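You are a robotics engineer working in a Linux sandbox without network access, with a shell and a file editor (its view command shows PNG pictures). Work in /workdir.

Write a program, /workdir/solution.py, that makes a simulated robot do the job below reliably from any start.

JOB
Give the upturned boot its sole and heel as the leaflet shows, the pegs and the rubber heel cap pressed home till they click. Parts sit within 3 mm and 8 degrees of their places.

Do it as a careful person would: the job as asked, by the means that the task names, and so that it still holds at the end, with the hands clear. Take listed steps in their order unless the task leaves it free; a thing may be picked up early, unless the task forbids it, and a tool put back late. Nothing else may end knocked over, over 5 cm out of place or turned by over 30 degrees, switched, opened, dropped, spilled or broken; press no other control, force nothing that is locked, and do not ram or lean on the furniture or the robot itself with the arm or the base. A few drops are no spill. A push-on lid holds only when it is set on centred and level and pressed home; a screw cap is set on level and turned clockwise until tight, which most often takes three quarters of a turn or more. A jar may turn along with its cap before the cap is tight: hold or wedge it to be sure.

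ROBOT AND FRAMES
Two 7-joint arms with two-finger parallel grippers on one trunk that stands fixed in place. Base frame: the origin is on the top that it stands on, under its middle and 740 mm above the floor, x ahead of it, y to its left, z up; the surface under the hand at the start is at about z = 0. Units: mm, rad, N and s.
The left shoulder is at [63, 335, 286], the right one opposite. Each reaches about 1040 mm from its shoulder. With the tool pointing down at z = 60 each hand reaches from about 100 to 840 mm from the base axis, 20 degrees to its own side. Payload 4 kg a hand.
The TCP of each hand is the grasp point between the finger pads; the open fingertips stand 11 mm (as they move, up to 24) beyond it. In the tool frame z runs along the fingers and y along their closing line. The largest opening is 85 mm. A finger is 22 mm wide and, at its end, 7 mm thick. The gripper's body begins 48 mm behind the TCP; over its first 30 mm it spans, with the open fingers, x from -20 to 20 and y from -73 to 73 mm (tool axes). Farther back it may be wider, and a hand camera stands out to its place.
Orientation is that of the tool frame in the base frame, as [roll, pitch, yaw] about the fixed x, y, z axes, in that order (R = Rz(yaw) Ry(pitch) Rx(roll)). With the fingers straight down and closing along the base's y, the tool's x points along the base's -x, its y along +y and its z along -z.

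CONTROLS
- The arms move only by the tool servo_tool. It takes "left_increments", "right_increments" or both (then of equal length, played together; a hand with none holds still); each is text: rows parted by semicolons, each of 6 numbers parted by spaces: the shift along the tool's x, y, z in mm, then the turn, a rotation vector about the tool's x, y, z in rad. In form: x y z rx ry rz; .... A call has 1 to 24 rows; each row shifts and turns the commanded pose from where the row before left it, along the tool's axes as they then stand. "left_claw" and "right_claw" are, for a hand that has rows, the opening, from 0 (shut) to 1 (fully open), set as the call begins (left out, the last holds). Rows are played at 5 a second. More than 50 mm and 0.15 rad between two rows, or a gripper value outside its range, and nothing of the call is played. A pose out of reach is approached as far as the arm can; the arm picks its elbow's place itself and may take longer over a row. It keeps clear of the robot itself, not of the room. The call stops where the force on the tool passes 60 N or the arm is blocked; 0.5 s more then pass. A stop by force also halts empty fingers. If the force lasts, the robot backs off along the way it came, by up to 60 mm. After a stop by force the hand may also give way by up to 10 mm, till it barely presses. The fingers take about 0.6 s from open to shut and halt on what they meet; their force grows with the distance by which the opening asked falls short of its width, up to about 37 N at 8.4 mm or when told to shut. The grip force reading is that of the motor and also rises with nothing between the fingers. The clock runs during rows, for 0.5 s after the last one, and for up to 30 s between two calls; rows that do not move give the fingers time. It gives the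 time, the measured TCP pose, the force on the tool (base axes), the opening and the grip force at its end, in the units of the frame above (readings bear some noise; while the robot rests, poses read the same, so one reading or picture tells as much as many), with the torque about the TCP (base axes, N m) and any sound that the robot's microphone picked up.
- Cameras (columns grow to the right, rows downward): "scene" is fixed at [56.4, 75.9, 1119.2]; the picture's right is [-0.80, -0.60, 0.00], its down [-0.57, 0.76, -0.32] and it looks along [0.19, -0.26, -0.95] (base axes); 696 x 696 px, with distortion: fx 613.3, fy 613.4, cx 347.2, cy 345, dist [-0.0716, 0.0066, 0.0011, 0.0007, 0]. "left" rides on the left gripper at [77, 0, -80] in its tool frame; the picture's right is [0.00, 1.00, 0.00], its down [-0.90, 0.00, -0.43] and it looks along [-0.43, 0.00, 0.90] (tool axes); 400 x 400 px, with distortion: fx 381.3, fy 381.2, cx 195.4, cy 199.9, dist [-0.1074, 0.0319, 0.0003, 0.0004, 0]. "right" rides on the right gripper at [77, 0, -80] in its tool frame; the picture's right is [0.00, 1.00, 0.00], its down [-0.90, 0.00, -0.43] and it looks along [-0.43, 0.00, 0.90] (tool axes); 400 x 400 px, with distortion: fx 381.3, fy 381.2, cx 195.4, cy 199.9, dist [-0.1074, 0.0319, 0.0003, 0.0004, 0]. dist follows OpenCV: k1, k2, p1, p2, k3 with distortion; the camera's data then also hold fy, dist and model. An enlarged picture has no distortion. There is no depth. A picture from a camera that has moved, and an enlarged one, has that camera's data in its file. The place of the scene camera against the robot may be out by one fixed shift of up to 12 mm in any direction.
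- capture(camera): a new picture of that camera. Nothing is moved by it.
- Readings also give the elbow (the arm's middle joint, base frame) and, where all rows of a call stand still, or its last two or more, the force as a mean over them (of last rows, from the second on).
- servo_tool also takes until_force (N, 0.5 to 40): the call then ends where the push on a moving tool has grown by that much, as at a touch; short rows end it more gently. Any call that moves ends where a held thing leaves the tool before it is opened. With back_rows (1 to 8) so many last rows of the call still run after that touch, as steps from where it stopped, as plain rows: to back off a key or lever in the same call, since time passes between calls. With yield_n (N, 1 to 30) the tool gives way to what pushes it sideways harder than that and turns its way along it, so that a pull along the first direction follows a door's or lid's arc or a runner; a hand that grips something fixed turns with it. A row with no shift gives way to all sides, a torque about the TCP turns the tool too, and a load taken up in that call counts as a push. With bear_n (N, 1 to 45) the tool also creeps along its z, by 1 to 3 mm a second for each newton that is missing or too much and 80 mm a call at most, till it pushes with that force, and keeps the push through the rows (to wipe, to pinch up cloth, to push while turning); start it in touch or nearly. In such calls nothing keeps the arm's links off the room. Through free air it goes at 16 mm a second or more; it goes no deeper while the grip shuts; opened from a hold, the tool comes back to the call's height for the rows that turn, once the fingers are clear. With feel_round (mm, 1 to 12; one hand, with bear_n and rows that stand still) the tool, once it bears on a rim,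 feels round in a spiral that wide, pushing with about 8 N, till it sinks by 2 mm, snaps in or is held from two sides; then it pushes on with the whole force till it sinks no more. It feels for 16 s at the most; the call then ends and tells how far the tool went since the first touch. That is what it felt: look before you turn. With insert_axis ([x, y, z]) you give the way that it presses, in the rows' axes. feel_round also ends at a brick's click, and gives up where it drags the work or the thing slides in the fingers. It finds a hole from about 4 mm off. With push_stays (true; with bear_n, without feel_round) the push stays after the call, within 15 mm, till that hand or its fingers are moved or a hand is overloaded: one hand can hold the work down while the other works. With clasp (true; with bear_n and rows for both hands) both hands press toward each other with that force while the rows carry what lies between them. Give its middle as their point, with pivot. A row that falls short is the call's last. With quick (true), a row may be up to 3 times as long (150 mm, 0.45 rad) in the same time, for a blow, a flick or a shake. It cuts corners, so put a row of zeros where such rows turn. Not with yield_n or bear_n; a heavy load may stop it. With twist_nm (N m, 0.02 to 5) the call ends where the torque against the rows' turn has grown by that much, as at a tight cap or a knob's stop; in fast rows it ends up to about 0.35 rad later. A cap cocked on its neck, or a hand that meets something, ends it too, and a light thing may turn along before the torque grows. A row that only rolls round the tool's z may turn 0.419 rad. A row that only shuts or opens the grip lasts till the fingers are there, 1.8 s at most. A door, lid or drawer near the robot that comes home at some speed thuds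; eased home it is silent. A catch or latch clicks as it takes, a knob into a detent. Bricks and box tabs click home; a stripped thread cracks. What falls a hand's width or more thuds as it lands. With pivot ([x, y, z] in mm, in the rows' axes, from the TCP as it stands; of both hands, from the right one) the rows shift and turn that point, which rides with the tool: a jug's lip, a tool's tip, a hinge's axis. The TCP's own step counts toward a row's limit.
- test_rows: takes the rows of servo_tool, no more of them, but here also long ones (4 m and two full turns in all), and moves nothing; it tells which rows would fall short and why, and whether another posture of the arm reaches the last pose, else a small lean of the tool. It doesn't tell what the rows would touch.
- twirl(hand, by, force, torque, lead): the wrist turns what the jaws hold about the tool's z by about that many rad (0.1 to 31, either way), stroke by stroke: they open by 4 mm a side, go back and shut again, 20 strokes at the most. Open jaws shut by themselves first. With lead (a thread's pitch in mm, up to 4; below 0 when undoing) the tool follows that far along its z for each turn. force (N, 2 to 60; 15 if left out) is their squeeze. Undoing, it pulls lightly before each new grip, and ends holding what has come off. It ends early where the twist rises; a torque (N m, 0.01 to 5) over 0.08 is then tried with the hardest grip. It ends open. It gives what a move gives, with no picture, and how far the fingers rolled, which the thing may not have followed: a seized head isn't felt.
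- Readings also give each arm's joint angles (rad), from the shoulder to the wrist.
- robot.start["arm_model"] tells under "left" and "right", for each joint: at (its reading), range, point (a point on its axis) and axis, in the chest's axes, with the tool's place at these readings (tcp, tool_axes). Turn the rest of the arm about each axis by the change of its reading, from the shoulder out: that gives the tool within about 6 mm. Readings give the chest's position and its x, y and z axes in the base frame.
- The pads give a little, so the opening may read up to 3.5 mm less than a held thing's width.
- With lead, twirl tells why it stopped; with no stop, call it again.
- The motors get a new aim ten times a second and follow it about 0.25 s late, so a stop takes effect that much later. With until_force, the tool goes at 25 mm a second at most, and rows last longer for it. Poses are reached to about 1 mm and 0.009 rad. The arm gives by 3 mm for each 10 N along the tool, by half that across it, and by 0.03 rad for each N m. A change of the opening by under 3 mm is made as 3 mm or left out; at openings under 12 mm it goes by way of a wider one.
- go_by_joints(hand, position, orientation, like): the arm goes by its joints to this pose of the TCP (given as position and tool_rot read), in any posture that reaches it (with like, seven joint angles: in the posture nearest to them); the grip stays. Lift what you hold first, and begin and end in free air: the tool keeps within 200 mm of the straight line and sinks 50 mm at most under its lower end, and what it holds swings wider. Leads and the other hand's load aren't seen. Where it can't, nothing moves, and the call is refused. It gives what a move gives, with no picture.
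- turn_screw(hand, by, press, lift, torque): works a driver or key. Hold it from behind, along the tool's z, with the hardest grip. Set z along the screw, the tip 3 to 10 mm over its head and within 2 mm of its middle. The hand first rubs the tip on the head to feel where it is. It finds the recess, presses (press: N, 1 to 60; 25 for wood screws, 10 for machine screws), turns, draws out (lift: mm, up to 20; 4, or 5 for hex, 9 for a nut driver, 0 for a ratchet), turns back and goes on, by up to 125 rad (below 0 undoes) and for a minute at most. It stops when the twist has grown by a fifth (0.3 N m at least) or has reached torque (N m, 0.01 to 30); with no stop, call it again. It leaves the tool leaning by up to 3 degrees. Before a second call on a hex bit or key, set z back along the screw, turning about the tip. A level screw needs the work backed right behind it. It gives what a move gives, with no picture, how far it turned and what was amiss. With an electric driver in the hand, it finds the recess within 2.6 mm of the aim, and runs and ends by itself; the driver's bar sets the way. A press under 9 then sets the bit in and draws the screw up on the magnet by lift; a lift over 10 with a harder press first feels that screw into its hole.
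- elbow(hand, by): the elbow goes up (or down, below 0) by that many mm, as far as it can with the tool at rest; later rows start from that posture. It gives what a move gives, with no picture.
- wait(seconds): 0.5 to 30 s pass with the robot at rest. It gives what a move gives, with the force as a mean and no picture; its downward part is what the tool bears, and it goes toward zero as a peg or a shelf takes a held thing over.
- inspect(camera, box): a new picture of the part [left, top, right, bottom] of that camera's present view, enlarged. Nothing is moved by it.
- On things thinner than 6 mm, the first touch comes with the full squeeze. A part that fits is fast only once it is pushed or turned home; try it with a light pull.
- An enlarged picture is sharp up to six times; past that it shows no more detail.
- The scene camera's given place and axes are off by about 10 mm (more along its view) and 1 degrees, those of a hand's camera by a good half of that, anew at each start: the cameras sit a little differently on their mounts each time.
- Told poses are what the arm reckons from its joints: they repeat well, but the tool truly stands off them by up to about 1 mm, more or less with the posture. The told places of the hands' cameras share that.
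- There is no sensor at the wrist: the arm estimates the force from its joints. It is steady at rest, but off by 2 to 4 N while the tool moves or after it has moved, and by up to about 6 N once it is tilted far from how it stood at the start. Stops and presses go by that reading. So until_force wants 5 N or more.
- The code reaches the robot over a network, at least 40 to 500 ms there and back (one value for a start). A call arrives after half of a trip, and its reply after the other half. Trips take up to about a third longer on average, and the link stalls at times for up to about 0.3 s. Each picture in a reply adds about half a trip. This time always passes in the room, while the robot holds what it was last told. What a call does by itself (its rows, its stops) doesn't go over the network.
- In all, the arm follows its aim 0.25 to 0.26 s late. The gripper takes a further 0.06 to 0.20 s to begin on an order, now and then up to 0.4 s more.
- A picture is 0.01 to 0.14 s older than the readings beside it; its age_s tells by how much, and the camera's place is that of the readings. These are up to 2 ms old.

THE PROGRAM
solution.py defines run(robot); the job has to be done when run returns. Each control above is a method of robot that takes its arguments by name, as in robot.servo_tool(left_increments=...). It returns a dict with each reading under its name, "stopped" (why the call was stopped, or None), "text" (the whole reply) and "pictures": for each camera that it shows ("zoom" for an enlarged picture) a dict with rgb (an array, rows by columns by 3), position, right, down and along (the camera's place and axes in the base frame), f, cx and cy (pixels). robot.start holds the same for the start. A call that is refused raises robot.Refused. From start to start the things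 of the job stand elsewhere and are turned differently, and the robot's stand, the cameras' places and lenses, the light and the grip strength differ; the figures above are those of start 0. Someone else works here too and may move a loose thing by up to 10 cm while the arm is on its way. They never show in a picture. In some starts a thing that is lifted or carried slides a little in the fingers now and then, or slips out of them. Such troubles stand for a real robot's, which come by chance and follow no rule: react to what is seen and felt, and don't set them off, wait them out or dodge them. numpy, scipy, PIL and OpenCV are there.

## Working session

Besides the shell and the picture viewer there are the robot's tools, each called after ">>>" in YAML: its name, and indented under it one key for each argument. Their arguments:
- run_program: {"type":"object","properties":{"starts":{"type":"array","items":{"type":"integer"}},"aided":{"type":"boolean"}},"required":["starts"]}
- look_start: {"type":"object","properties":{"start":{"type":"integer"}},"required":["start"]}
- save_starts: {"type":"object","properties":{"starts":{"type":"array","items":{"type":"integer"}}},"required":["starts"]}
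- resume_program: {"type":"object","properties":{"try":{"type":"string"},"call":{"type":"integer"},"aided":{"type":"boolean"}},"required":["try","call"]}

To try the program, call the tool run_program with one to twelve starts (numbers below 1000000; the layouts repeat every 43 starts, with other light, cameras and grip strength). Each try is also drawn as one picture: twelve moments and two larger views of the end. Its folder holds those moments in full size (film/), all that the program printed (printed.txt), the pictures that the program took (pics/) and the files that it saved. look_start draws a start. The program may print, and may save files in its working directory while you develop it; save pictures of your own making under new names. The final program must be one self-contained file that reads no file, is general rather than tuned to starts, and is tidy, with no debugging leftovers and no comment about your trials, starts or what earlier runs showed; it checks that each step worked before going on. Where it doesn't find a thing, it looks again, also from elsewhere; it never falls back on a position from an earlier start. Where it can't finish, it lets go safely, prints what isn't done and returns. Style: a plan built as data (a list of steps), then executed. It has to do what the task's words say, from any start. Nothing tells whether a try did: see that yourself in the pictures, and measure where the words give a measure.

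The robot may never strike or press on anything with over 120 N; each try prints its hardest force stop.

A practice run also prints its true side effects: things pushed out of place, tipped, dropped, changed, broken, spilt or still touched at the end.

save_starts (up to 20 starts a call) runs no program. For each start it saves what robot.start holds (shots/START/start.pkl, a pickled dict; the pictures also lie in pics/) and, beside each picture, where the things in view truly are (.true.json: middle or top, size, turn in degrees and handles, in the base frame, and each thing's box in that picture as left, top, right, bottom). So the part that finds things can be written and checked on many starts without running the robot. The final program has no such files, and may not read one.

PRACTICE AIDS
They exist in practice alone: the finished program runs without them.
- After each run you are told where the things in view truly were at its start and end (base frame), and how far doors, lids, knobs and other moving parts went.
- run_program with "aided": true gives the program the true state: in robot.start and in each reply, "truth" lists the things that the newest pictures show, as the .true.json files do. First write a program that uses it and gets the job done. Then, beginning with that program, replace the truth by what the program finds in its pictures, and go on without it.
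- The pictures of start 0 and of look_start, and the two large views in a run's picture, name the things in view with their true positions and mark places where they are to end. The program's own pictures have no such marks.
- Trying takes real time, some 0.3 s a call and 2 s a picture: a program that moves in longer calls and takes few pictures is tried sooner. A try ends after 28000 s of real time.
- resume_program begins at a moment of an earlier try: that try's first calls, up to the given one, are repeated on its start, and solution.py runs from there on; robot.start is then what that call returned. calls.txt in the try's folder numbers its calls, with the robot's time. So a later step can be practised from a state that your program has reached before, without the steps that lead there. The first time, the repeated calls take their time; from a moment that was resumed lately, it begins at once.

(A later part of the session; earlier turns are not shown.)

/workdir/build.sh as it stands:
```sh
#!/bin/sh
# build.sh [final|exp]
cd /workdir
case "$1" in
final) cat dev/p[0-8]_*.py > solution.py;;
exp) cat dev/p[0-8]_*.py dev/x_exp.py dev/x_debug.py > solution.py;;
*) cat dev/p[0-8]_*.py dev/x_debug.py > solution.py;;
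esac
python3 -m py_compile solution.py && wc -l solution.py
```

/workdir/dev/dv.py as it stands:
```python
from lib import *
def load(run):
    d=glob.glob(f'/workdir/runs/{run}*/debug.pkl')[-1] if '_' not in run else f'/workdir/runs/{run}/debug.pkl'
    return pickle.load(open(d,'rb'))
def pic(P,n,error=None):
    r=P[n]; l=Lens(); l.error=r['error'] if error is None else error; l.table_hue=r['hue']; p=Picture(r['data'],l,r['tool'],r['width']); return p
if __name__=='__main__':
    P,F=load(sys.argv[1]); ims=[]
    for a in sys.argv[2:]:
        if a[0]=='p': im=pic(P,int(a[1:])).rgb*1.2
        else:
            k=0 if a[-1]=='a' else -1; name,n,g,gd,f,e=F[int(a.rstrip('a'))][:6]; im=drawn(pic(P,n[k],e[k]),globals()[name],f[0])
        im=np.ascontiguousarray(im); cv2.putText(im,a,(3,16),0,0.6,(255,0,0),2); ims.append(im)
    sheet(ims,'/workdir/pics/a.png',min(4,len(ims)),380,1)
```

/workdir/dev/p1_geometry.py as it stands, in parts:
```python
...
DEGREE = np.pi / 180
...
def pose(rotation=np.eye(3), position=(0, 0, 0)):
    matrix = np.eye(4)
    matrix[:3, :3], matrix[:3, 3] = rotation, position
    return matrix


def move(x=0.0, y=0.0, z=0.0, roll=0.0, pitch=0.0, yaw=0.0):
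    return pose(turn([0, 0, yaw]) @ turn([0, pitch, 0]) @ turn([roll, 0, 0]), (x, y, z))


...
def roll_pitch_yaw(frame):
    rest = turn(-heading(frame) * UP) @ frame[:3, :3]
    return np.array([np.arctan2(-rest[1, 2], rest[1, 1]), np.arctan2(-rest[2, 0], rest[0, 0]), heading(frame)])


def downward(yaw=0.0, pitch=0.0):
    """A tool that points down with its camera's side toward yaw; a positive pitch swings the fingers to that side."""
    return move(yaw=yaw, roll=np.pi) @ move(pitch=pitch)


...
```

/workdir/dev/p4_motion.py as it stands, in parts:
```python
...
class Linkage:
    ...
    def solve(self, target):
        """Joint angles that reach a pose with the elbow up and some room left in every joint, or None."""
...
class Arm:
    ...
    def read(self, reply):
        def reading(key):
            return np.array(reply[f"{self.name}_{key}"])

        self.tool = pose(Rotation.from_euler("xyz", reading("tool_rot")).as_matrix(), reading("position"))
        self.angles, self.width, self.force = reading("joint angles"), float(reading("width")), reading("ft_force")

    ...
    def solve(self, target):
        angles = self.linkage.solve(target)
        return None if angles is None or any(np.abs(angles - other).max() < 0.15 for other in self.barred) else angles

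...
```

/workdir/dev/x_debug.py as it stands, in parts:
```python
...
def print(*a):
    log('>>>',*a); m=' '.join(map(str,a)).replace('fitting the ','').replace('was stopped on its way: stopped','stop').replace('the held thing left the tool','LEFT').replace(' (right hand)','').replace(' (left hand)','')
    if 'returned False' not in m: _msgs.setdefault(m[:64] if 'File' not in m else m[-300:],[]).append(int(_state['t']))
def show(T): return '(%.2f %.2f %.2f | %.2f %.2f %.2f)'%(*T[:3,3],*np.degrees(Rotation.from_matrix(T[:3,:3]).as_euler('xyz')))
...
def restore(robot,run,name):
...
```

```bash
cd /workdir && cat dev/p3*.py dev/x_debug.py; cat dev/x_exp.py; cat dev/lg.sh dev/ed.py
```

```text
# ------------------------------------------------------------------------------------------------------------ vision

# A measured pose, its covariance (shift and turn about the shape's middle), the share of the shape's edges that were
# found, and how far they lie off in the last picture.
Fit = namedtuple("Fit", "pose doubt support misfit")
Hint = namedtuple("Hint", "score pose")


def fingertip(width):
    """How far the fingertips stand beyond the TCP at an opening."""
    return np.sqrt(57.15 ** 2 - (width / 2 - 5.3) ** 2) - 32.5


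def camera_pose(data):
    axes = np.c_[data["right"], data["down"], data["along"]]
    return pose(Rotation.from_matrix(axes).as_matrix(), data["position"])


def shades(rgb):
    """log(red / green), log(blue / green) and log(green) of colours."""
    logs = np.log(np.maximum(rgb, 0) + 4)
    return np.stack([logs[..., 0] - logs[..., 1], logs[..., 2] - logs[..., 1], logs[..., 1]], axis=-1)


class Lens:
    """What is learned about one camera: the error of its mount and the hue in which it shows the table."""

    def __init__(self):
        self.error = np.eye(4)
        self.hues = np.empty((0, 2))
        self.table_hue = np.array([-0.2, -0.1])

    def learn_hue(self, picture):
        hues = picture.shades[::6, ::6, :2].reshape(-1, 2)
        self.hues = np.vstack([self.hues, hues[(hues[:, 0] < -0.06) & (hues[:, 1] < 0.04)]])
        if len(self.hues) > 400:
            greenness = -self.hues.sum(1)
            self.table_hue = np.median(self.hues[greenness >= np.percentile(greenness, 70)], axis=0)
            for _ in range(4):
                self.table_hue = self.hues[length(self.hues - self.table_hue) < 0.06].mean(0)


class Picture:
    """One picture with its camera's geometry. tool and width place the fingers; balls stand for arms in the view."""

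    def __init__(self, data, lens, tool=None, width=None, balls=np.empty((0, 4))):
        self.lens, self.tool, self.width = lens, tool, width
        self.told = camera_pose(data)
        self.focal = np.array([data["f"], data.get("fy", data["f"])])
        self.centre = np.array([data["cx"], data["cy"]]) - 0.5
        self.distortion = np.array(data.get("dist", np.zeros(5)))
        self.rgb = cv2.GaussianBlur(np.float32(data["rgb"]), (0, 0), 0.6)
        self.shades = shades(cv2.GaussianBlur(self.rgb, (0, 0), 0.8))
        grid = np.stack(np.meshgrid(*[np.linspace(0, len(self.rgb) - 1, 80)] * 2), axis=-1)
        rays, offsets = self.rays(grid), balls[:, :3] - self.camera[:3, 3]
        hidden = self.behind_fingers(self.camera[:3, 3] + 300 * rays)
        hidden |= np.any(rays @ offsets.T > np.sqrt(np.maximum(length(offsets) ** 2 - balls[:, 3] ** 2, 0)), axis=1)
        self.clear = cv2.resize(np.float32(~hidden).reshape(80, 80), self.rgb.shape[1::-1])

    @property
    def camera(self):
        return self.told @ self.lens.error

    def project(self, points):
        """Pixels of points; those far off the view come out as -1."""
        local = apply(inverse(self.camera), points)
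        depth = np.maximum(local[..., 2], 1e-3)
        x, y = local[..., 0] / depth, local[..., 1] / depth
        (k1, k2, p1, p2, _), r = self.distortion, x * x + y * y
        gain = 1 + k1 * r + k2 * r * r
        flat = np.stack([x * gain + 2 * p1 * x * y + p2 * (r + 2 * x * x),
                         y * gain + 2 * p2 * x * y + p1 * (r + 2 * y * y)], axis=-1)
        return np.where((r < 1.2)[..., None], flat * self.focal + self.centre, -1).astype(np.float32)

    def behind_fingers(self, points):
        hidden = np.zeros(points.shape[:-1], bool)
        if self.tool is not None:
            eye = apply(inverse(self.tool), self.camera[:3, 3])
            rays = apply(inverse(self.tool), points) - eye + 1e-6
            half, tip = self.width / 2, fingertip(self.width)
            for side, (deep, low) in product((1, -1), ((9, tip + 0.7), (16, tip - 5), (30, tip - 32))):
                corners = np.array([[-12, side * (half - 0.3), -60], [12, side * (half + deep), low]]) - eye
                first, second = corners[0] / rays, corners[1] / rays
                enter, leave = np.minimum(first, second).max(-1), np.maximum(first, second).min(-1)
                hidden |= (enter < leave) & (enter < 1)
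        return hidden

    def sample(self, image, points):
        """The values of an image of this picture at a grid of points, and which of the points are in the frame."""
        pixels = self.project(points)
        inside = np.all((pixels >= 0) & (pixels <= np.array(image.shape[1::-1]) - 1), axis=-1)
        values = cv2.remap(image, pixels.reshape(len(points), -1, 2), None, cv2.INTER_LINEAR)
        return values.reshape(points.shape[:-1] + image.shape[2:]), inside

    def table(self):
        """Which pixels show the table."""
        return (length(self.shades[..., :2] - self.lens.table_hue) < 0.06) & (self.clear > 0.9)

    def likeness(self, colour):
        """How well each pixel matches a colour, from 0 to 1."""
        misfit = (length(self.shades[..., :2] - self.lens.table_hue - colour[:2]) / colour.hue_spread) ** 2
        table = self.table()
        if table.mean() > 0.04:
            light = self.shades[..., 2] - np.median(self.shades[..., 2][table])
            misfit += ((light - colour.light) / colour.light_spread) ** 2
        glare = (self.rgb.min(-1) > 225) & (colour.light > 0.35)
        return np.float32(np.maximum(1 / (1 + (misfit / 2) ** 2), 0.8 * glare) * self.clear)

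    def rays(self, pixels):
        matrix = np.array([[self.focal[0], 0, self.centre[0]], [0, self.focal[1], self.centre[1]], [0, 0, 1]])
        flat = cv2.undistortPoints(np.float64(pixels).reshape(-1, 1, 2), matrix, self.distortion).reshape(-1, 2)
        return unit(np.c_[flat, np.ones(len(flat))]) @ self.camera[:3, :3].T

    def ground(self, mask, height=0.0):
        """Where the rays of the marked pixels meet a level plane; those that run nearly level are left out."""
        rays, eye = self.rays(np.argwhere(mask)[:, ::-1]) if mask.any() else np.empty((0, 3)), self.camera[:3, 3]
        rays = rays[rays[:, 2] < -0.3]
        return eye + rays * ((height - eye[2]) / rays[:, 2:])

    def trace(self, shape, frame, reach, keep):
        """Looks across each edge of a posed shape for where the shape's own colour ends.

        Gives the edge points and their directions across the view, how far out the edge was found, how far out the
        foot of its wall would show, how distinct it is, and the size of a pixel.
        """
        eye = apply(inverse(frame), self.camera[:3, 3])
        points, tangents, outward, walls = shape.edges(eye)
        across = unit(np.cross(tangents, points - eye))
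        across *= np.sign(np.sum(across * outward, axis=1))[:, None]
        foot = np.maximum(-walls * across[:, 2], 0)
        pixel = length(shape.middle - eye) / self.focal[0]
        step = max(pixel / 2, reach / 16)
        offsets = np.arange(-reach - 7 * step, reach + foot.max() + 7 * step, step)
        lines = points[:, None] + offsets[:, None] * across[:, None]
        strips = lines[:, :, None] + np.linspace(-1, 1, 5)[:, None] * max(pixel, 0.6) * tangents[:, None, None]
        colours, inside = self.sample(self.rgb, apply(frame, strips))
        profile = colours.mean(2)

        def in_view(spots):
            return ~self.behind_fingers(apply(frame, spots)) & keep(spots)

        own, shown = self.sample(self.rgb, apply(frame, shape.inner)[:, None])
        shown = shown[:, 0] & in_view(shape.inner)
        seen = inside.all((1, 2)) & in_view(points) & in_view(points + (0.4 + pixel) * across) & (shown.sum() > 3)
        if not seen.any():
            return np.empty((0, 10))
        change = np.log(profile + 10) - np.log(np.median(own[shown, 0], axis=0) + 10)
        light = change.mean(-1, keepdims=True)
        change = (change - light) / 0.11 + light / shape.shading
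        rise = length(gaussian_filter1d(change, 2.0, axis=1, order=1, mode="nearest"))
        rise = rise / np.hypot(1, rise / 0.25) / (1 + np.sum(np.roll(change, 5, axis=1) ** 2, axis=-1))
        astray = offsets - np.clip(offsets, 0, foot[:, None])
        peak = (rise * np.exp(-(astray / (reach + step)) ** 2))[:, 5:-7].argmax(1) + 5
        rows = np.arange(len(points))
        distinct = np.clip(rise[rows, peak] / 0.04, 0, 1)
        slope = length(gaussian_filter1d(profile, 2.0, axis=1, order=1, mode="nearest"))
        for _ in range(4):
            peak = peak - 1 + slope[rows[:, None], peak[:, None] + [-1, 0, 1]].argmax(1)
        before, top, after = slope[rows[:, None], peak[:, None] + [-1, 0, 1]].T
        found = offsets[peak] + step * np.clip((after - before) / np.maximum(4 * top - 2 * (before + after), 1e-6), -1, 1)
        return np.c_[points, across, found, foot, distinct, np.full(len(points), pixel)][seen]


def everywhere(points):
    return np.ones(points.shape[:-1], bool)


def doubt(x, y, z, roll, pitch, yaw):
    return np.diag(np.square([x, y, z, roll, pitch, yaw]))


def doubt_at(frame, spread):
    """A covariance of shift and turn as it shows in another frame of the same rigid body."""
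    rotation, position = frame[:3, :3].T, frame[:3, 3]
    change = np.block([[rotation, rotation @ np.cross(position, np.eye(3))], [np.zeros((3, 3)), rotation]])
    return change @ spread @ change.T


def fit(shape, pictures, guess, guess_doubt, reach=4.0, keep=everywhere):
    """The pose near a guess that lays a shape's edges on those in some pictures. keep picks the points that can show.

    The last picture counts as exact. The others may be shifted against it by what an arm errs, and the shape may show
    a little fatter or thinner than it is. The support is that of the picture which agrees least.
    """
    about, frame, earlier = move(*shape.middle), guess, pictures[:-1]
    slack = [0.12] + [0.4 if picture.lens is pictures[-1].lens else 1.5 for picture in earlier for _ in range(3)]
    prior = block_diag(np.linalg.inv(guess_doubt), np.diag(1 / np.square(slack)))
    step = np.zeros(len(prior))
    for round_ in range(9):
        span = max(reach * 0.68 ** round_, max(slack) + 0.4)
        traces = [picture.trace(shape, frame, span, keep) for picture in pictures]
        if min(map(len, traces)) < 6:
            return Fit(guess, guess_doubt, 0.0, np.inf)
        edges, source = np.vstack(traces), np.repeat(np.arange(len(traces)), [len(trace) for trace in traces])
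        points, across, (found, foot, distinct, pixel) = edges[:, :3], edges[:, 3:6], edges[:, 6:].T
        slopes = np.column_stack([across, np.cross(points - shape.middle, across), np.ones(len(edges))]
                                 + [across * (source == index)[:, None] for index in range(len(earlier))])
        noise = 0.08 + 0.25 * pixel
        trust = np.minimum(1, 30 / np.bincount(source)[source]) * distinct / noise ** 2
        drift = np.r_[gap(guess @ about, frame @ about), np.zeros(len(slack))]
        step[:6] = 0
        for scale in span * np.array([0.8, 0.5, 0.3, 0.3]):
            miss = found - slopes @ step
            miss -= np.clip(miss, 0, foot) if round_ < 2 else foot * (miss > foot / 2)
            weights = trust / (1 + (miss / np.maximum(scale, 1.5 * noise)) ** 2) ** 2
            firmness = slopes.T @ (weights[:, None] * slopes) + prior
            step += np.linalg.solve(firmness, slopes.T @ (weights * miss) - prior @ (drift + step))
        frame = frame @ about @ nudge(step[:6]) @ inverse(about)
    agrees = (np.abs(miss) < 3 * noise) & (distinct > 0.5)
    return Fit(frame, np.linalg.inv(firmness)[:6, :6], np.min(np.bincount(source, agrees) / np.bincount(source)),
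               np.minimum(np.abs(miss), 0.4)[source == len(earlier)].mean())


def relief(picture, frame, half_length, half_width):
    """How uneven the brightness is across a strip round the origin of a frame."""
    across = np.linspace(-1, 1, 60)
    strip = [[(x, y * half_width, 0) for x in np.linspace(-half_length, half_length, 30)] for y in across]
    profile = picture.sample(picture.shades, apply(frame, strip))[0][..., 2].mean(1)
    return np.std(profile - np.polyval(np.polyfit(across, profile, 2), across))


def open_hole(picture, frame):
    """Whether a picture shows an empty peg hole at the origin of a frame."""
    circle = np.array([(np.cos(angle), np.sin(angle), 0) for angle in np.arange(12) * np.pi / 6])
    inside, around = np.median(picture.sample(picture.shades, apply(frame, [1.2 * circle, 7 * circle]))[0][..., 2], axis=1)
    return inside < around - 0.8


def spot(shape, picture, height, near=None, radius=0.0, count=3):
    """The best places for a level shape whose top is at a height, by colour: anywhere in the picture, or near a point."""
    cell = max(0.8, shape.size / 100)
    margin = shape.size / 2 + 12
    likeness = picture.likeness(shape.colour)
    if near is None:
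        extent = picture.ground(cv2.blur(likeness, (3, 3)) > 0.5, height)[:, :2]
        if len(extent) < 8:
            return []
        low, high = np.maximum(extent.min(0), -700) - margin, np.minimum(extent.max(0), 850) + margin
    else:
        low, high = near[:2] - radius - margin, near[:2] + radius + margin
    if np.any(high - low < 2 * margin):
        return []
    x, y = np.meshgrid(np.arange(low[0], high[0] + cell, cell), np.arange(low[1], high[1] + cell, cell))
    plane = np.stack([x, y, np.full_like(x, height)], axis=-1)
    view, inside = picture.sample(likeness, plane)
    view *= inside
    half = int(margin / cell)
    best, best_yaw = -1.0, 0.0
    for yaw in np.arange(0, 360, 6) * DEGREE:
        score = cv2.matchTemplate(view, stencil(shape, yaw, cell, half), cv2.TM_CCORR)
        best, best_yaw = np.maximum(score, best), np.where(score > best, yaw, best_yaw)
    hints = []
    for _ in range(count):
        _, score, _, (column, row) = cv2.minMaxLoc(best)
        place = move(*plane[row + half, column + half], yaw=best_yaw[row, column]) @ move(*-shape.middle)
        hints.append(Hint(score, place))
        cv2.circle(best, (column, row), int(0.5 * shape.size / cell), -1, -1)
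    return [hint for hint in hints if hint.score > 0.15]


def stencil(shape, yaw, cell, half):
    """Weights that add up the likeness inside a turned shape and take off that around it and in its holes."""
    def filled(loops):
        mask = np.zeros((2 * half + 1, 2 * half + 1), np.uint8)
        for loop in loops:
            corners = (loop - shape.middle[:2]) @ turn(yaw * UP)[:2, :2].T / cell + half
            cv2.fillPoly(mask, [np.int32(np.round(corners * 16))], 1, shift=4)
        return mask > 0

    body, holes = filled([shape.outline]), filled(shape.holes)
    outside = cv2.distanceTransform(np.uint8(~body), cv2.DIST_L2, 3) * cell
    ring, body = (outside > 2) & (outside < 9), body & ~holes
    return np.float32(body / body.sum() - 1.6 * ring / ring.sum() - 0.12 * holes / max(holes.sum(), 1))


# ---- development harness
import warnings as _w; _w.simplefilter('ignore')
import pickle as _pk, time as _time, traceback as _tb, builtins as _bi
np.set_printoptions(linewidth=200, suppress=True, precision=2)
_log=open('log.txt','w'); _state={'t':0,'calls':0}; _sum=[]
def log(*a): _bi.print(*a,file=_log); _log.flush()
_msgs={}
def print(*a):
    log('>>>',*a); m=' '.join(map(str,a)).replace('fitting the ','').replace('was stopped on its way: stopped','stop').replace('the held thing left the tool','LEFT').replace(' (right hand)','').replace(' (left hand)','')
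    if 'returned False' not in m: _msgs.setdefault(m[:64] if 'File' not in m else m[-300:],[]).append(int(_state['t']))
def show(T): return '(%.2f %.2f %.2f | %.2f %.2f %.2f)'%(*T[:3,3],*np.degrees(Rotation.from_matrix(T[:3,:3]).as_euler('xyz')))
_NAME={id(v):k for k,v in list(globals().items()) if isinstance(v,(Plate,Peg))}
_pics=[]; _fits=[]; _rooms=[]
_pinit=Picture.__init__
def _init(self,data,lens,tool=None,width=None,*a,**k):
    _pinit(self,data,lens,tool,width,*a,**k); self.n=len(_pics)
    _pics.append(dict(data=data,tool=tool,width=width,error=lens.error.copy(),hue=lens.table_hue.copy()))
Picture.__init__=_init
_fit=fit
def fit(shape,picture,guess,guess_doubt,*a,**k):
    f=_fit(shape,picture,guess,guess_doubt,*a,**k)
    _fits.append((_NAME.get(id(shape)),[p.n for p in picture],guess,guess_doubt,tuple(f),[p.lens.error.copy() for p in picture],a[0] if a else 4))
    g=gap(guess@move(*shape.middle),f.pose@move(*shape.middle))
    log('   fit%d %s p%s %s sup %.2f moved %s'%(len(_fits)-1,_NAME.get(id(shape)),[p.n for p in picture],show(f.pose),f.support,g*[1,1,1,57.3,57.3,57.3]))
    return f
_call=Arm.call
def _c(self,control,**a):
    r=_call(self,control,**a); self._last=(control,a,r); _state['t']=r['t']; _state['calls']+=1; return r
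Arm.call=_c
def _wrap(name):
    f=getattr(Arm,name)
    def g(self,target,*a,**k):
        try: return f(self,target,*a,**k)
        finally:
            if hasattr(self,'_last'):
                c,aa,r=self._last; e=gap(target,self.tool)
                extra=' '.join(l for l in r['text'].split('\n') if not l.startswith(('left_','right_','left joints','right joints','chest','t:','stopped')))
                log('  %s %s t%.0f #%d %s err %s w%.1f F%s %s %s %s'%(self.name[0],name,r['t'],_state['calls']+len(_pics)-2,target[:3,3].round(1),e*[1,1,1,57.3,57.3,57.3],self.width,self.force.round(0),{a:(round(float(b),1) if np.isscalar(b) else '') for a,b in k.items() if a!='rest'} or '',(r['stopped'] or '')[:150],extra))
    setattr(Arm,name,g)
_wrap('line'); _wrap('travel')
_route=Arm.route
def _ro(self,target):
    t=_time.time(); r=_route(self,target)
    if r is None or len(r)>3 or _time.time()-t>2: log('   route',self.name,r and len(r),'cpu %.1f'%(_time.time()-t))
    if r is None: _pk.dump((dict(vars(self.room)),{a.name:(a.aim,a.angles,a.width,a.load) for a in (self,self.other)},self.name,target),open('noroute%d.pkl'%min(len(_rooms),3),'wb')); _rooms.append(0)
    return r
Arm.route=_ro
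def _dumpstate(b,name):
    st=dict(call=_state['calls']+len(_pics)-2+_state.get('offset',0),room=dict(vars(b.room)),boots=b.boots,active=b.active.name,unseen=b.unseen,
        overviews=[(_pics[p.n]['data'],'left' if p.lens is b.left.lens else 'right',p.tool,p.width,p.clear.astype(np.float16)) for p in b.overviews],
        arms={n:dict(aim=a.aim,barred=a.barred,lens=dict(vars(a.lens))) for n,a in b.arms.items()})
    _states[name]=st; return st['call']
_states={}
_finit=Fitter.__init__
def _fi(self,bench,step):
    log('STEP',step.name,'call',_dumpstate(bench,step.name)); _finit(self,bench,step)
Fitter.__init__=_fi
_fatt=Fitter.attempt
def _fa(self):
    r=_fatt(self)
    if not r: print(self.step.name+': attempt returned False')
    return r
Fitter.attempt=_fa
_fin=Fitter.feel_in
def _fe(self,seat):
    p=_fin(self,seat); d=(p-seat)[:2,3]
    if length(d)>0: print(self.step.name+': probe %s'%d.round(1))
    return p
Fitter.feel_in=_fe
_cg=Fitter.choose_grip
def _cgw(self):
    t=_time.time(); out=_cg(self); log('  grip',out[0].name,show(out[1].tool),'pitch',out[1].pitch,'cost %.1f'%out[1].cost,'side',self.found.side,'cpu %.1f'%(_time.time()-t)); return out
Fitter.choose_grip=_cgw
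for _n in ('set_down','press'):
    def _w(self,_f=getattr(Fitter,_n),_n=_n):
        print(self.step.name+': '+_n); return _f(self)
    setattr(Fitter,_n,_w)
class _Proxy:
    def __init__(s,robot,start): s._r=robot; s.start=start
    def __getattr__(s,k): return getattr(s._r,k)
def restore(robot,run,name):
    states,start=_pk.load(open(f'/workdir/runs/{run}/states.pkl','rb')); st=states[name]
    b=Bench(_Proxy(robot,start)); vars(b.room).update(st['room']); b.boots=st['boots']; b.active=b.arms[st['active']]; b.unseen=st['unseen']
    for n,a in b.arms.items():
        if n+'_position' in robot.start: a.read(robot.start)
        a.aim=st['arms'][n]['aim']; a.barred=st['arms'][n]['barred']; vars(a.lens).update(st['arms'][n]['lens'])
    for data,n,tool,width,clear in st['overviews']:
        p=Picture(data,b.arms[n].lens,tool,width); p.clear=np.float32(clear); b.overviews.append(p)
    for a in b.arms.values(): a.call('wait',seconds=0.5)
    _state['start']=start
    return b,PLAN[[s.name for s in PLAN].index(name):]
ATTEMPTS=7
_run=globals().get('experiment',run)
def run(robot):
    t=_time.time()
    try: _run(robot)
    except Exception: print(_tb.format_exc()[-700:])
    _pk.dump((_pics,_fits),open('debug.pkl','wb')); _pk.dump((_states,_state.get('start',dict(robot.start))),open('states.pkl','wb')); _bi.print(' | '.join('%s @%d%s'%(m,ts[0],'x%d'%len(ts) if len(ts)>1 else '') for m,ts in _msgs.items()))
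def experiment(robot):
    b,plan=restore(robot,'038_start14','rubber heel cap'); out=[]
    spots=[(b.right,apply(b.boots['right'],(100,0,9.42+8.5)),0,0),(b.right,apply(b.boots['right'],(100,0,9.42+8.5)),90,0),(b.right,np.array([480,-100,0.]),0,0),(b.right,np.array([250,-480,0.]),0,0),(b.left,apply(b.boots['left'],(100,0,9.42+8.5)),-60,0)]
    for a,p,yaw,pitch in spots:
        b.make_way(a,p); T=move(*p)@downward(yaw*DEGREE,pitch*DEGREE)@move(0,0,-fingertip(0))
        a.travel(raised(T,45)); a.glide(raised(T,5),8,opening=0,rest=4); f0=a.force
        for d in ((0,0,-5),(0,0,-10),(1.5,0,-10),(0,1.5,-10),(-1.5,0,-10),(0,-1.5,-10)):
            r=a.line(move(*d)@T,2,rest=4); out.append((a.name,a.angles,a.aim,a.tool,a.force-f0,r[a.name+'_moment']))
            _bi.print(a.name,d,'err',(a.tool-a.aim)[:3,3].round(1),'F',(a.force-f0).round(1),r['stopped'] or '')
        a.line(raised(T,3),3,rest=3); r=a.line(a.aim,rest=12,bear_n=20); _bi.print('bear','off',(a.tool-T)[:3,3].round(1),'F',(a.force-f0).round(1),r['stopped'] or '')
        a.aim=a.tool; a.line(raised(a.aim,60),8)
    _pk.dump(out,open('stiff.pkl','wb'))
#!/bin/sh
# lg.sh RUN_startN 'step regex' [max lines]
awk -v p="$2" '/^STEP/{on=($0~p)} on' /workdir/runs/$1/log.txt | sed -e 's/stopped in row/row/; s/(right hand)//; s/(left hand)//; s/; the commanded pose.*line, as[a-z ]*//; s/; the commanded pose is now the measured one//; s/the force on the tool changed by as much as was asked/FORCE/; s/  */ /g' | cut -c1-${4:-210} | head -${3:-60}
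def sub(f,a,b):
    import glob
    f=glob.glob(f'/workdir/dev/{f}*.py')[0]
    s=open(f).read(); assert s.count(a)==1,(f,a,s.count(a)); open(f,'w').write(s.replace(a,b))
```

```bash
cd /workdir && dev/lg.sh 038_start6 'shank' 140 230 | grep -v "fit[0-9]" | head -110
```

```text
STEP steel shank call 109
 r travel t271 #111 [ 338. -191.1 136.9] err [ 0. -0.2 0.29 0.04 -0.29 0.13] w14.9 F[ 2. 2. -1.] 
 r line t273 #112 [ 338. -191.1 136.9] err [ 0.07 -0.2 0.1 0.04 -0.29 0.13] w85.3 F[ 2. 2. -1.] {'opening': 85.0} 
 grip right (0.05 -0.00 25.18 | 180.00 10.00 180.00) pitch -10 cost 0.0 side 1 cpu 0.1
 r travel t285 #115 [ 338.9 -173. 85. ] err [ 0.04 -0.16 0.16 -0.05 -0.05 -0.19] w85.3 F[ 0. 3. -1.] 
 r line t287 #116 [ 338.9 -173. 85. ] err [ 0.07 -0.06 0.36 -0.05 -0.05 -0.19] w21.3 F[ 0. 3. -1.] {'opening': 21.0} 
 r line t289 #118 [ 339. -169.3 65.3] err [ 0.21 0.64 0.1 0.13 0.11 -0.15] w21.3 F[ 0. 1. -0.] {'until_force': 15.0} 
 r line t292 #119 [ 338.8 -165.1 41.7] err [ 0.26 0.25 0.07 0.13 0.11 -0.15] w21.3 F[ 1. 2. -1.] {'until_force': 8.0} 
 r line t293 #120 [ 338.8 -165.1 41.7] err [ 0.34 0.16 -0.05 0.13 0.11 -0.15] w11.9 F[ 1. 2. -0.] {'opening': 0.0} 
 r line t295 #121 [ 338.8 -165.1 86.7] err [ 0.41 -0.14 -0.27 0.13 -0. -0.15] w0.0 F[-0. 1. -2.] row 6 : the held thing left the tool 
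>>> fitting the steel shank: the right hand was stopped on its way: row 6 : the held thing left the tool
 r travel t301 #123 [ 332. -137.1 128.4] err [-0.23 0.28 -0.12 -0.17 -0. -0.11] w0.0 F[ 1. 2. -2.] 
 r line t304 #124 [ 332. -137.1 128.4] err [-0.15 0.38 0.23 -0.17 -0. -0.11] w84.8 F[ 1. 2. -2.] {'opening': 85.0} 
 grip right (-0.00 -7.18 21.73 | 180.00 -45.00 90.00) pitch 45 cost 2.5 side -1 cpu 0.2
 r travel t324 #129 [ 399.6 -180.8 72.8] err [ 0.41 0.12 0.26 0.17 0.06 -0.03] w84.8 F[ 1. 2. -0.] 
 r line t326 #130 [ 399.6 -180.8 72.8] err [-0.37 0.28 -0.38 0.04 -0.05 0.06] w58.9 F[ 1. 2. -1.] {'opening': 59.0} 
 r line t329 #132 [ 385.7 -175.6 53.9] err [ 0.35 0.17 0.29 0.1 -0.07 -0.06] w58.9 F[ 1. 1. -1.] {'until_force': 15.0} 
 r line t333 #133 [ 369.7 -169.7 28.3] err [-0.09 0.25 -1.72 0.17 -0.19 -0.02] w58.9 F[2. 2. 3.] {'until_force': 8.0} 
 r line t335 #134 [ 369.7 -169.7 28.3] err [ 0.74 -0.05 -3.01 0.37 -0.13 0.02] w50.0 F[ 4. -0. 7.] {'opening': 30.0} 
 r line t337 #135 [ 369.7 -169.7 73.3] err [-0.13 0.22 -0.34 0.25 -0.13 0.02] w50.0 F[ 2. 2. -1.] 
>>> steel shank: set_down
 r travel t339 #137 [460. -60. 82.7] err [170.79 47.53 18.8 -63.77 -0.02 63.66] w50.0 F[ 2. 3. -0.] 
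>>> fitting the steel shank: the right arm refused a move: it found no way there; nothing moved
>>> steel shank: set_down
 r travel t345 #140 [ 160. -270. 82.7] err [ 0.03 0.22 -0.07 -0.15 -0.08 0.06] w50.0 F[ 3. 1. -1.] 
 r line t349 #141 [ 160. -270. 22.7] err [ 0.44 -0.44 -0.37 -0.04 -0.08 0.06] w50.0 F[ 1. 2. -2.] {'until_force': 7.0} 
 r line t351 #142 [ 160. -270. 22.7] err [ 0.47 -0.32 -0.48 -0.04 -0.08 0.06] w58.9 F[ 1. 2. -2.] {'opening': 59.0} 
 r line t353 #143 [ 204.9 -286.2 83.5] err [ 0.2 0.34 -0.96 -0.19 -0.19 0.1 ] w58.9 F[ 1. 3. -3.] 
>>> steel shank: attempt returned False
 r travel t355 #144 [ 212.4 -282.9 112.9] err [-0.24 0.28 0.1 -0.13 0.22 0.11] w58.9 F[ 4. 2. -2.] 
 r line t357 #145 [ 212.4 -282.9 112.9] err [-0.09 -0.33 0.23 -0.13 0.22 0.11] w85.3 F[ 4. 4. -0.] {'opening': 85.0} 
 grip right (9.65 -0.00 24.21 | 180.00 -45.00 180.00) pitch 45 cost 0.0 side -1 cpu 0.4
 r travel t378 #149 [ 164.9 -228.7 66.3] err [-0.35 -0.22 0.15 -0.17 0.18 0.16] w85.3 F[ 0. 2. -2.] 
 r line t381 #150 [ 164.9 -228.7 66.3] err [ 0. -0.01 0.21 -0.09 0.07 0.08] w20.8 F[ 0. 3. -2.] {'opening': 21.0} 
 r line t383 #152 [ 160.6 -242.8 47.5] err [ 0.15 0.05 0.22 0.18 -0.04 -0.09] w20.8 F[ 2. 2. -3.] {'until_force': 15.0} 
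 r line t387 #153 [ 154.6 -258.6 21.9] err [ 0.31 0.23 -4. 0.18 -0.15 -0.1 ] w20.8 F[ 0. 3. -2.] {'until_force': 8.0} row 16 : FORCE
 r line t389 #154 [ 155.4 -256.6 25.3] err [-0.4 0.22 -0.17 0.18 -0.15 -0.1 ] w11.9 F[ 0. 3. -2.] {'opening': 0.0} 
 r line t392 #155 [ 155.4 -256.6 70.3] err [-0.16 0.55 0.37 0.18 -0.15 -0.1 ] w11.9 F[ 0. 3. -3.] 
>>> steel shank: set_down
 r travel t394 #157 [ 100. -210. 85.2] err [ 92.25 -67.93 -56.66 -0.64 0.04 -0.13] w11.9 F[ 0. 2. -3.] 
>>> fitting the steel shank: the right arm refused a move: it found no way there; nothing moved
>>> steel shank: set_down
 r travel t400 #160 [ 190. -360. 85.2] err [ 0.16 0.34 0.17 -0.02 -0.08 0.11] w11.9 F[ 2. 2. -1.] 
 r line t404 #161 [ 190. -360. 25.2] err [ 0.34 0.54 -0.36 0.02 -0.08 0.19] w11.9 F[ 1. 3. -0.] {'until_force': 7.0} 
 r line t406 #162 [ 190. -360. 25.2] err [ 0.5 0.63 -0.48 0.02 -0.08 0.19] w20.8 F[ 1. 3. -0.] {'opening': 21.0} 
 r line t408 #163 [ 206.3 -315.1 86. ] err [ 0.48 -0.09 -0.71 0.1 -0.19 0.11] w20.8 F[ 0. 3. -1.] 
>>> steel shank: attempt returned False
 r travel t412 #164 [ 200.6 -351. 128.4] err [-0.03 0.01 -0.15 0.11 -0. -0.21] w20.8 F[ 2. 2. -1.] 
 r line t414 #165 [ 200.6 -351. 128.4] err [-0.33 0.04 -0.16 0.05 0.11 -0.21] w84.8 F[ 2. 2. -1.] {'opening': 85.0} 
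 grip right (-15.84 0.00 20.85 | 180.00 -60.00 0.00) pitch 60 cost 0.0 side -1 cpu 0.2
 route right 4 cpu 1.0
 r travel t440 #171 [ 166.6 -423. 63.6] err [-0.06 0.48 -0.43 0.01 0.03 -0.22] w84.8 F[ 1. 0. -1.] 
 r line t442 #172 [ 166.6 -423. 63.6] err [ 0.02 0.25 -0.09 0.01 -0.09 -0.22] w20.8 F[ 1. 2. -0.] {'opening': 21.0} 
 r line t444 #174 [ 172.9 -405.8 45.1] err [ 0.63 0.05 0.6 0.1 0.03 -0.21] w20.8 F[1. 2. 2.] {'until_force': 15.0} 
 r line t449 #175 [ 180.1 -386.2 19.5] err [ 1.42 0.12 -1.83 0.06 0.03 -0.15] w21.3 F[ 0. -1. 4.] {'until_force': 8.0} 
 r line t451 #176 [ 180.1 -386.2 19.5] err [ 1.94 -0.27 -0.94 0.23 0.43 -0.21] w11.9 F[3. 0. 6.] {'opening': 0.0} 
 r line t453 #177 [ 180.1 -386.2 64.5] err [-0.51 -0.21 -0.37 0.06 0.2 -0.15] w11.9 F[ 2. 1. -1.] 
>>> steel shank: set_down
 r travel t456 #179 [ 190. -420. 92.2] err [ -87.92 -28.08 -46.95 9.11 83.8 -102.07] w11.9 F[ 1. 2. -2.] 
>>> fitting the steel shank: the right arm refused a move: it found no way there; nothing moved
>>> steel shank: set_down
 r travel t459 #181 [ 250. -480. 92.2] err [-108.73 -103.75 -21.99 6.19 98.57 -69.35] w11.9 F[ 1. 2. -2.] 
>>> fitting the steel shank: the right arm refused a move: it found no way there; nothing moved
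>>> steel shank: set_down
 r travel t462 #182 [ 250. -450. 92.2] err [-130.74 -35.23 4.25 9.11 83.8 -102.07] w11.9 F[ 1. 2. -2.] 
>>> Stopped: the right arm refused a move: it found no way there; nothing moved.
>>> Not done: steel shank, cork filler, leather midsole, rubber outsole, brown heel lift, cream heel lift, red heel lift, rubber heel cap.
```

```bash
cd /workdir && dev/lg.sh 038_start6 'shank' 140 130 | grep "fit[0-9]" | head -50; ls runs/038_start6 | head -30; cat dev/dv2.py
```

```text
 fit36 SHANK p[40] (338.75 -165.23 15.16 | 0.00 0.00 91.43) sup 1.00 moved [-0.2 -0.89 -1.84 0. 0. 1.43]
 fit37 SHANK p[41] (338.73 -165.20 15.47 | 0.02 -0.03 91.40) sup 1.00 moved [ 0.04 0.02 0.31 0.01 -0.03 -0.03]
 fit38 SHANK p[41, 42] (338.77 -165.02 16.53 | 0.18 -0.19 91.47) sup 1.00 moved [ 0.17 -0.04 1.06 0.17 -0.16 0.07]
 fit39 SHANK p[43] (363.00 -167.06 9.91 | 0.02 -0.02 69.86) sup 1.00 moved [ 0.34 0.12 1.41 0.02 -0.02 3.86]
 fit40 SHANK p[44] (362.96 -167.06 10.58 | 0.15 -0.29 69.87) sup 1.00 moved [-0.01 0.03 0.67 0.12 -0.27 0.01]
 fit41 None p[44, 45] (362.95 -167.11 10.54 | 0.16 -0.25 69.86) sup 1.00 moved [-0.05 -0.01 -0.03 0.02 0.04 -0.01]
 fit42 None p[46] (360.84 -167.07 52.61 | 0.66 -0.02 69.80) sup 1.00 moved [-1.02 0.7 -0.43 0.5 0.32 0.03]
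 fit43 None p[47] (360.69 -167.00 168.94 | 0.46 -0.19 69.84) sup 0.98 moved [ 0.37 0.08 0.03 -0.21 -0.17 0.04]
 fit44 SHANK p[48] (150.96 -267.55 2.46 | -0.09 -0.00 69.60) sup 1.00 moved [-0.49 1.58 -6.04 -0.09 -0.01 3.6 ]
 fit45 SHANK p[49] (150.80 -267.49 1.62 | -0.31 -0.15 69.56) sup 1.00 moved [-0. 0.19 -0.85 -0.22 -0.14 -0.04]
 fit46 None p[49, 50] (151.03 -267.57 1.74 | 0.49 -0.04 69.60) sup 1.00 moved [ 0.01 -0.27 0.12 0.81 0.11 0.04]
 fit47 None p[51] (151.09 -267.34 46.73 | 0.47 -0.13 69.35) sup 0.93 moved [ 0.78 -0.3 0.2 -0.02 -0.09 -0.25]
 fit48 None p[52] (151.13 -267.98 167.32 | 0.57 0.17 69.21) sup 0.92 moved [-0.42 0.34 0.04 -0.02 0.08 -0.07]
 fit49 SHANK p[53] (185.72 -371.40 1.84 | 0.01 -0.01 69.59) sup 1.00 moved [ 0.54 -0.09 -6.66 0.01 -0.01 3.59]
 fit50 SHANK p[54] (185.68 -371.42 2.34 | 0.09 -0.19 69.61) sup 1.00 moved [-0.04 0.03 0.5 0.08 -0.18 0.01]
 fit51 None p[54, 55] (185.60 -371.30 2.66 | 0.09 -0.19 69.63) sup 1.00 moved [ 0.08 0.11 0.32 0. -0. 0.02]
 fit52 None p[56] (185.35 -371.27 45.47 | 0.21 0.20 69.23) sup 1.00 moved [ 0.75 0.36 0.28 0.15 0.16 -0.23]
 fit53 None p[57] (186.23 -370.88 170.71 | 0.46 1.03 69.26) sup 0.91 moved [ 0.15 0.07 -0.12 0.25 0.65 0.13]
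calls.txt
debug.pkl
film
film.png
log.txt
pics
printed.txt
solution.py
states.pkl
from dv import *
# dv2.py run:fit run:pN ...  (brightened)
ims=[]; cache={}
for a in sys.argv[1:]:
    run,k=a.split(':'); P,F=cache.setdefault(run,None) or load(run); cache[run]=(P,F)
    if k[0]=='p': im=pic(P,int(k[1:])).rgb*1.2
    else:
        name,n,g,gd,f,e=F[int(k)][:6]; p=pic(P,n[-1],e[-1]); p.rgb=255*(p.rgb/255)**0.6; im=drawn(p,globals()[name or 'OUTSOLE'],f[0])
    im=np.ascontiguousarray(im); cv2.putText(im,a[4:],(3,16),0,0.5,(255,0,0),1); ims.append(im)
sheet(ims,'/workdir/pics/a.png',min(4,len(ims)),380,1)
```

```bash
cd /workdir/dev && python3 dv2.py 038_start6:p41 038_start6:p44 038_start6:p49 038_start6:p54
```

```text
(no output)
```

View /workdir/pics/a.png

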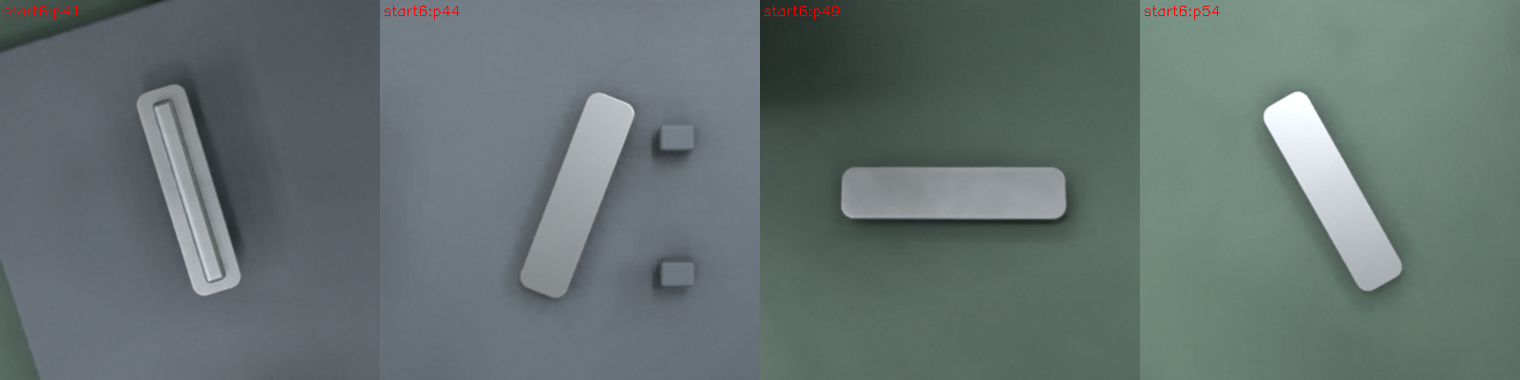

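```bash
cd /workdir && grep -n "go_by" runs/038_start6/calls.txt | tail -14 | cut -c1-330; cat dev/off.py; grep -l "refused" runs/03[3-8]*/log.txt | xargs grep -c refused
```

```text
129:129 324.3 s go_by_joints
137:137 339.4 s go_by_joints
140:140 345.4 s go_by_joints
144:144 355.2 s go_by_joints
148:148 376.1 s go_by_joints
149:149 378.3 s go_by_joints
157:157 394.4 s go_by_joints
160:160 400.1 s go_by_joints
164:164 411.6 s go_by_joints
168:168 417.7 s go_by_joints
169:169 420.0 s go_by_joints
170:170 435.9 s go_by_joints
171:171 439.6 s go_by_joints
179:179 456.4 s go_by_joints
from dv import *
class Fake:
    class Refused(Exception): pass
    def __init__(s,start): s.start=start
def bench_at(run,name):
    states,start=pickle.load(open(f'/workdir/runs/{run}/states.pkl','rb')); st=states[name]
    b=Bench(Fake(start)); vars(b.room).update(st['room']); b.boots=st['boots']; b.active=b.arms[st['active']]; b.unseen=st['unseen']
    for n,a in b.arms.items():
        a.aim=a.tool=st['arms'][n]['aim']; vars(a.lens).update(st['arms'][n]['lens']); s=a.linkage.solve(a.aim); a.angles=a.angles if s is None else s
    return b
def put(a,tool,width=None):
    a.aim=a.tool=tool; a.angles=a.linkage.solve(tool); a.width=width or a.width
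5
```

```bash
cd /workdir && cat > dev/x_exp.py <<'EOF'
def experiment(robot):
    b,plan=restore(robot,'038_start6','steel shank'); a=b.right; a.aim=home=a.tool; q0=a.angles.copy()
    _bi.print(show(home),q0)
    def go(T,like=True):
        q=a.linkage.solve(T); k=dict(like=q.tolist()) if like and q is not None else {}
        try:
            r=robot.go_by_joints(hand='right',position=T[:3,3].tolist(),orientation=roll_pitch_yaw(T).tolist(),**k); a.read(r)
            out='ok '+str(a.angles)
        except robot.Refused as e: out=str(e)[:60]
        return q,out
    R=pose(home[:3,:3])
    for p,like in (((100,-210,85),1),((100,-210,85),0),((100,-210,130),1),((100,-210,190),1),((130,-210,85),1),((100,-240,85),1),((160,-270,85),1),((160,-270,55),1),((160,-270,40),1)):
        q,out=go(move(*p)@R,like); _bi.print(p,like,q,out)
        if out.startswith('ok'): go(home)
    for pitch,z in ((-45,140),(-45,92),(-45,70),(-60,140),(-60,110),(-60,92),(-70,140)):
        q,out=go(move(250,-480,z)@downward(0,pitch*DEGREE)); _bi.print(pitch,z,q,out)
        if out.startswith('ok'): go(home)
EOF
./build.sh exp
```

```text
1781 solution.py
```

>>> resume_program:
  try: "038_start6"
  call: 157

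```text
start 6: the program ran to its end; ended at 544 s after 33 calls; force stops 0; side effects: none; picture: runs/040_start6/film.png
truly, at the start (base frame, mm): leather midsole middle [217.0, 366.0, 16.0], turned -177.0 degrees; rubber outsole middle [148.0, 162.0, 6.0], turned -38.0 degrees; brown heel lift middle [443.0, -331.0, 19.0], turned -88.0 degrees; cream heel lift middle [438.0, -161.0, 19.0], turned -88.0 degrees; red heel lift middle [441.0, -246.0, 19.0], turned -88.0 degrees; steel shank middle [339.0, -165.0, 19.0], turned -88.0 degrees; cork filler middle [341.0, -250.0, 19.0], turned -88.0 degrees; rubber heel cap middle [343.0, -334.0, 21.0], turned -88.0 degrees; leaflet middle [636.0, 45.0, 133.0], turned -94.0 degrees; heel board middle [386.0, -249.0, 9.0], turned -88.0 degrees; peg block middle [214.0, -156.0, 8.0], turned -73.0 degrees
truly, at the end (base frame, mm): leather midsole middle [217.0, 366.0, 16.0], turned -177.0 degrees; rubber outsole middle [148.0, 162.0, 6.0], turned -38.0 degrees; brown heel lift middle [443.0, -331.0, 19.0], turned -88.0 degrees; cream heel lift middle [438.0, -161.0, 19.0], turned -88.0 degrees; red heel lift middle [441.0, -246.0, 19.0], turned -88.0 degrees; steel shank middle [214.0, -295.0, 2.0], turned 148.0 degrees; cork filler middle [341.0, -250.0, 19.0], turned -88.0 degrees; beech peg middle [305.0, 55.0, 152.0], turned -75.0 degrees; beech peg middle [330.0, 55.0, 152.0], turned -119.0 degrees; beech peg middle [317.0, 77.0, 152.0], turned -44.0 degrees; rubber heel cap middle [343.0, -334.0, 21.0], turned -88.0 degrees; peg block middle [214.0, -156.0, 8.0], turned -73.0 degrees; heel board middle [386.0, -249.0, 9.0], turned -88.0 degrees; sole board middle [286.0, 307.0,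 14.0], turned -82.0 degrees
(155.50 -256.50 190.10 | 179.11 -44.81 -109.78) [ 1.32  0.4   0.4   2.2   0.07  1.32 -2.85]
(100, -210, 85) 1 [ 1.49  0.71  0.37  2.22 -0.19  1.05 -2.85] ok [ 1.5   0.72  0.38  2.22 -0.2   1.05 -2.85]
(100, -210, 85) 0 [ 1.49  0.71  0.37  2.22 -0.19  1.05 -2.85] ok [ 1.54  0.73  0.44  2.22 -0.23  1.06 -2.8 ]
(100, -210, 130) 1 [ 1.56  0.6   0.46  2.2  -0.16  1.19 -2.85] ok [ 1.55  0.6   0.47  2.2  -0.17  1.19 -2.85]
(100, -210, 190) 1 [ 1.68  0.46  0.62  2.15 -0.12  1.39 -2.85] ok [ 1.7   0.47  0.64  2.15 -0.13  1.4  -2.85]
(130, -210, 85) 1 [ 1.38  0.72  0.34  2.18 -0.12  1.06 -2.85] ok [ 1.39  0.72  0.35  2.18 -0.12  1.06 -2.85]
(100, -240, 85) 1 [ 1.44  0.69  0.35  2.31 -0.16  0.97 -2.85] ok [ 1.45  0.69  0.36  2.31 -0.16  0.96 -2.85]
(160, -270, 85) 1 [ 1.18  0.69  0.29  2.3   0.05  0.93 -2.85] ok [ 1.21  0.69  0.32  2.3   0.03  0.93 -2.83]
(160, -270, 55) 1 [ 1.17  0.78  0.27  2.3   0.03  0.84 -2.85] ok [ 1.19  0.79  0.3   2.3   0.01  0.84 -2.83]
(160, -270, 40) 1 [ 1.16  0.83  0.26  2.3   0.02  0.79 -2.85] ok [ 1.16  0.83  0.26  2.3   0.02  0.79 -2.85]
-45 140 [-0.34  0.66  0.03  1.88  0.24  1.36  0.22] ok [-0.33  0.66  0.04  1.88  0.24  1.36  0.22]
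-45 92 [-0.33  0.76  0.04  1.9   0.24  1.24  0.19] ok [-0.33  0.76  0.03  1.9   0.25  1.24  0.18]
-45 70 [-0.33  0.81  0.04  1.9   0.24  1.19  0.18] it found no way there; nothing moved
-60 140 [-0.3   0.85  0.03  1.74  0.26  1.57  0.19] ok [-0.31  0.85  0.02  1.74  0.27  1.57  0.18]
-60 110 [-0.3   0.92  0.04  1.74  0.26  1.51  0.17] ok [-0.29  0.91  0.04  1.74  0.26  1.51  0.18]
-60 92 [-0.3   0.95  0.04  1.73  0.26  1.48  0.17] ok [-0.29  0.95  0.04  1.73  0.26  1.48  0.17]
-70 140 [-0.29  0.98  0.03  1.65  0.28  1.71  0.17] ok [ 1.22  0.08  0.39  2.36  0.28  1.08 -2.6 ]
```

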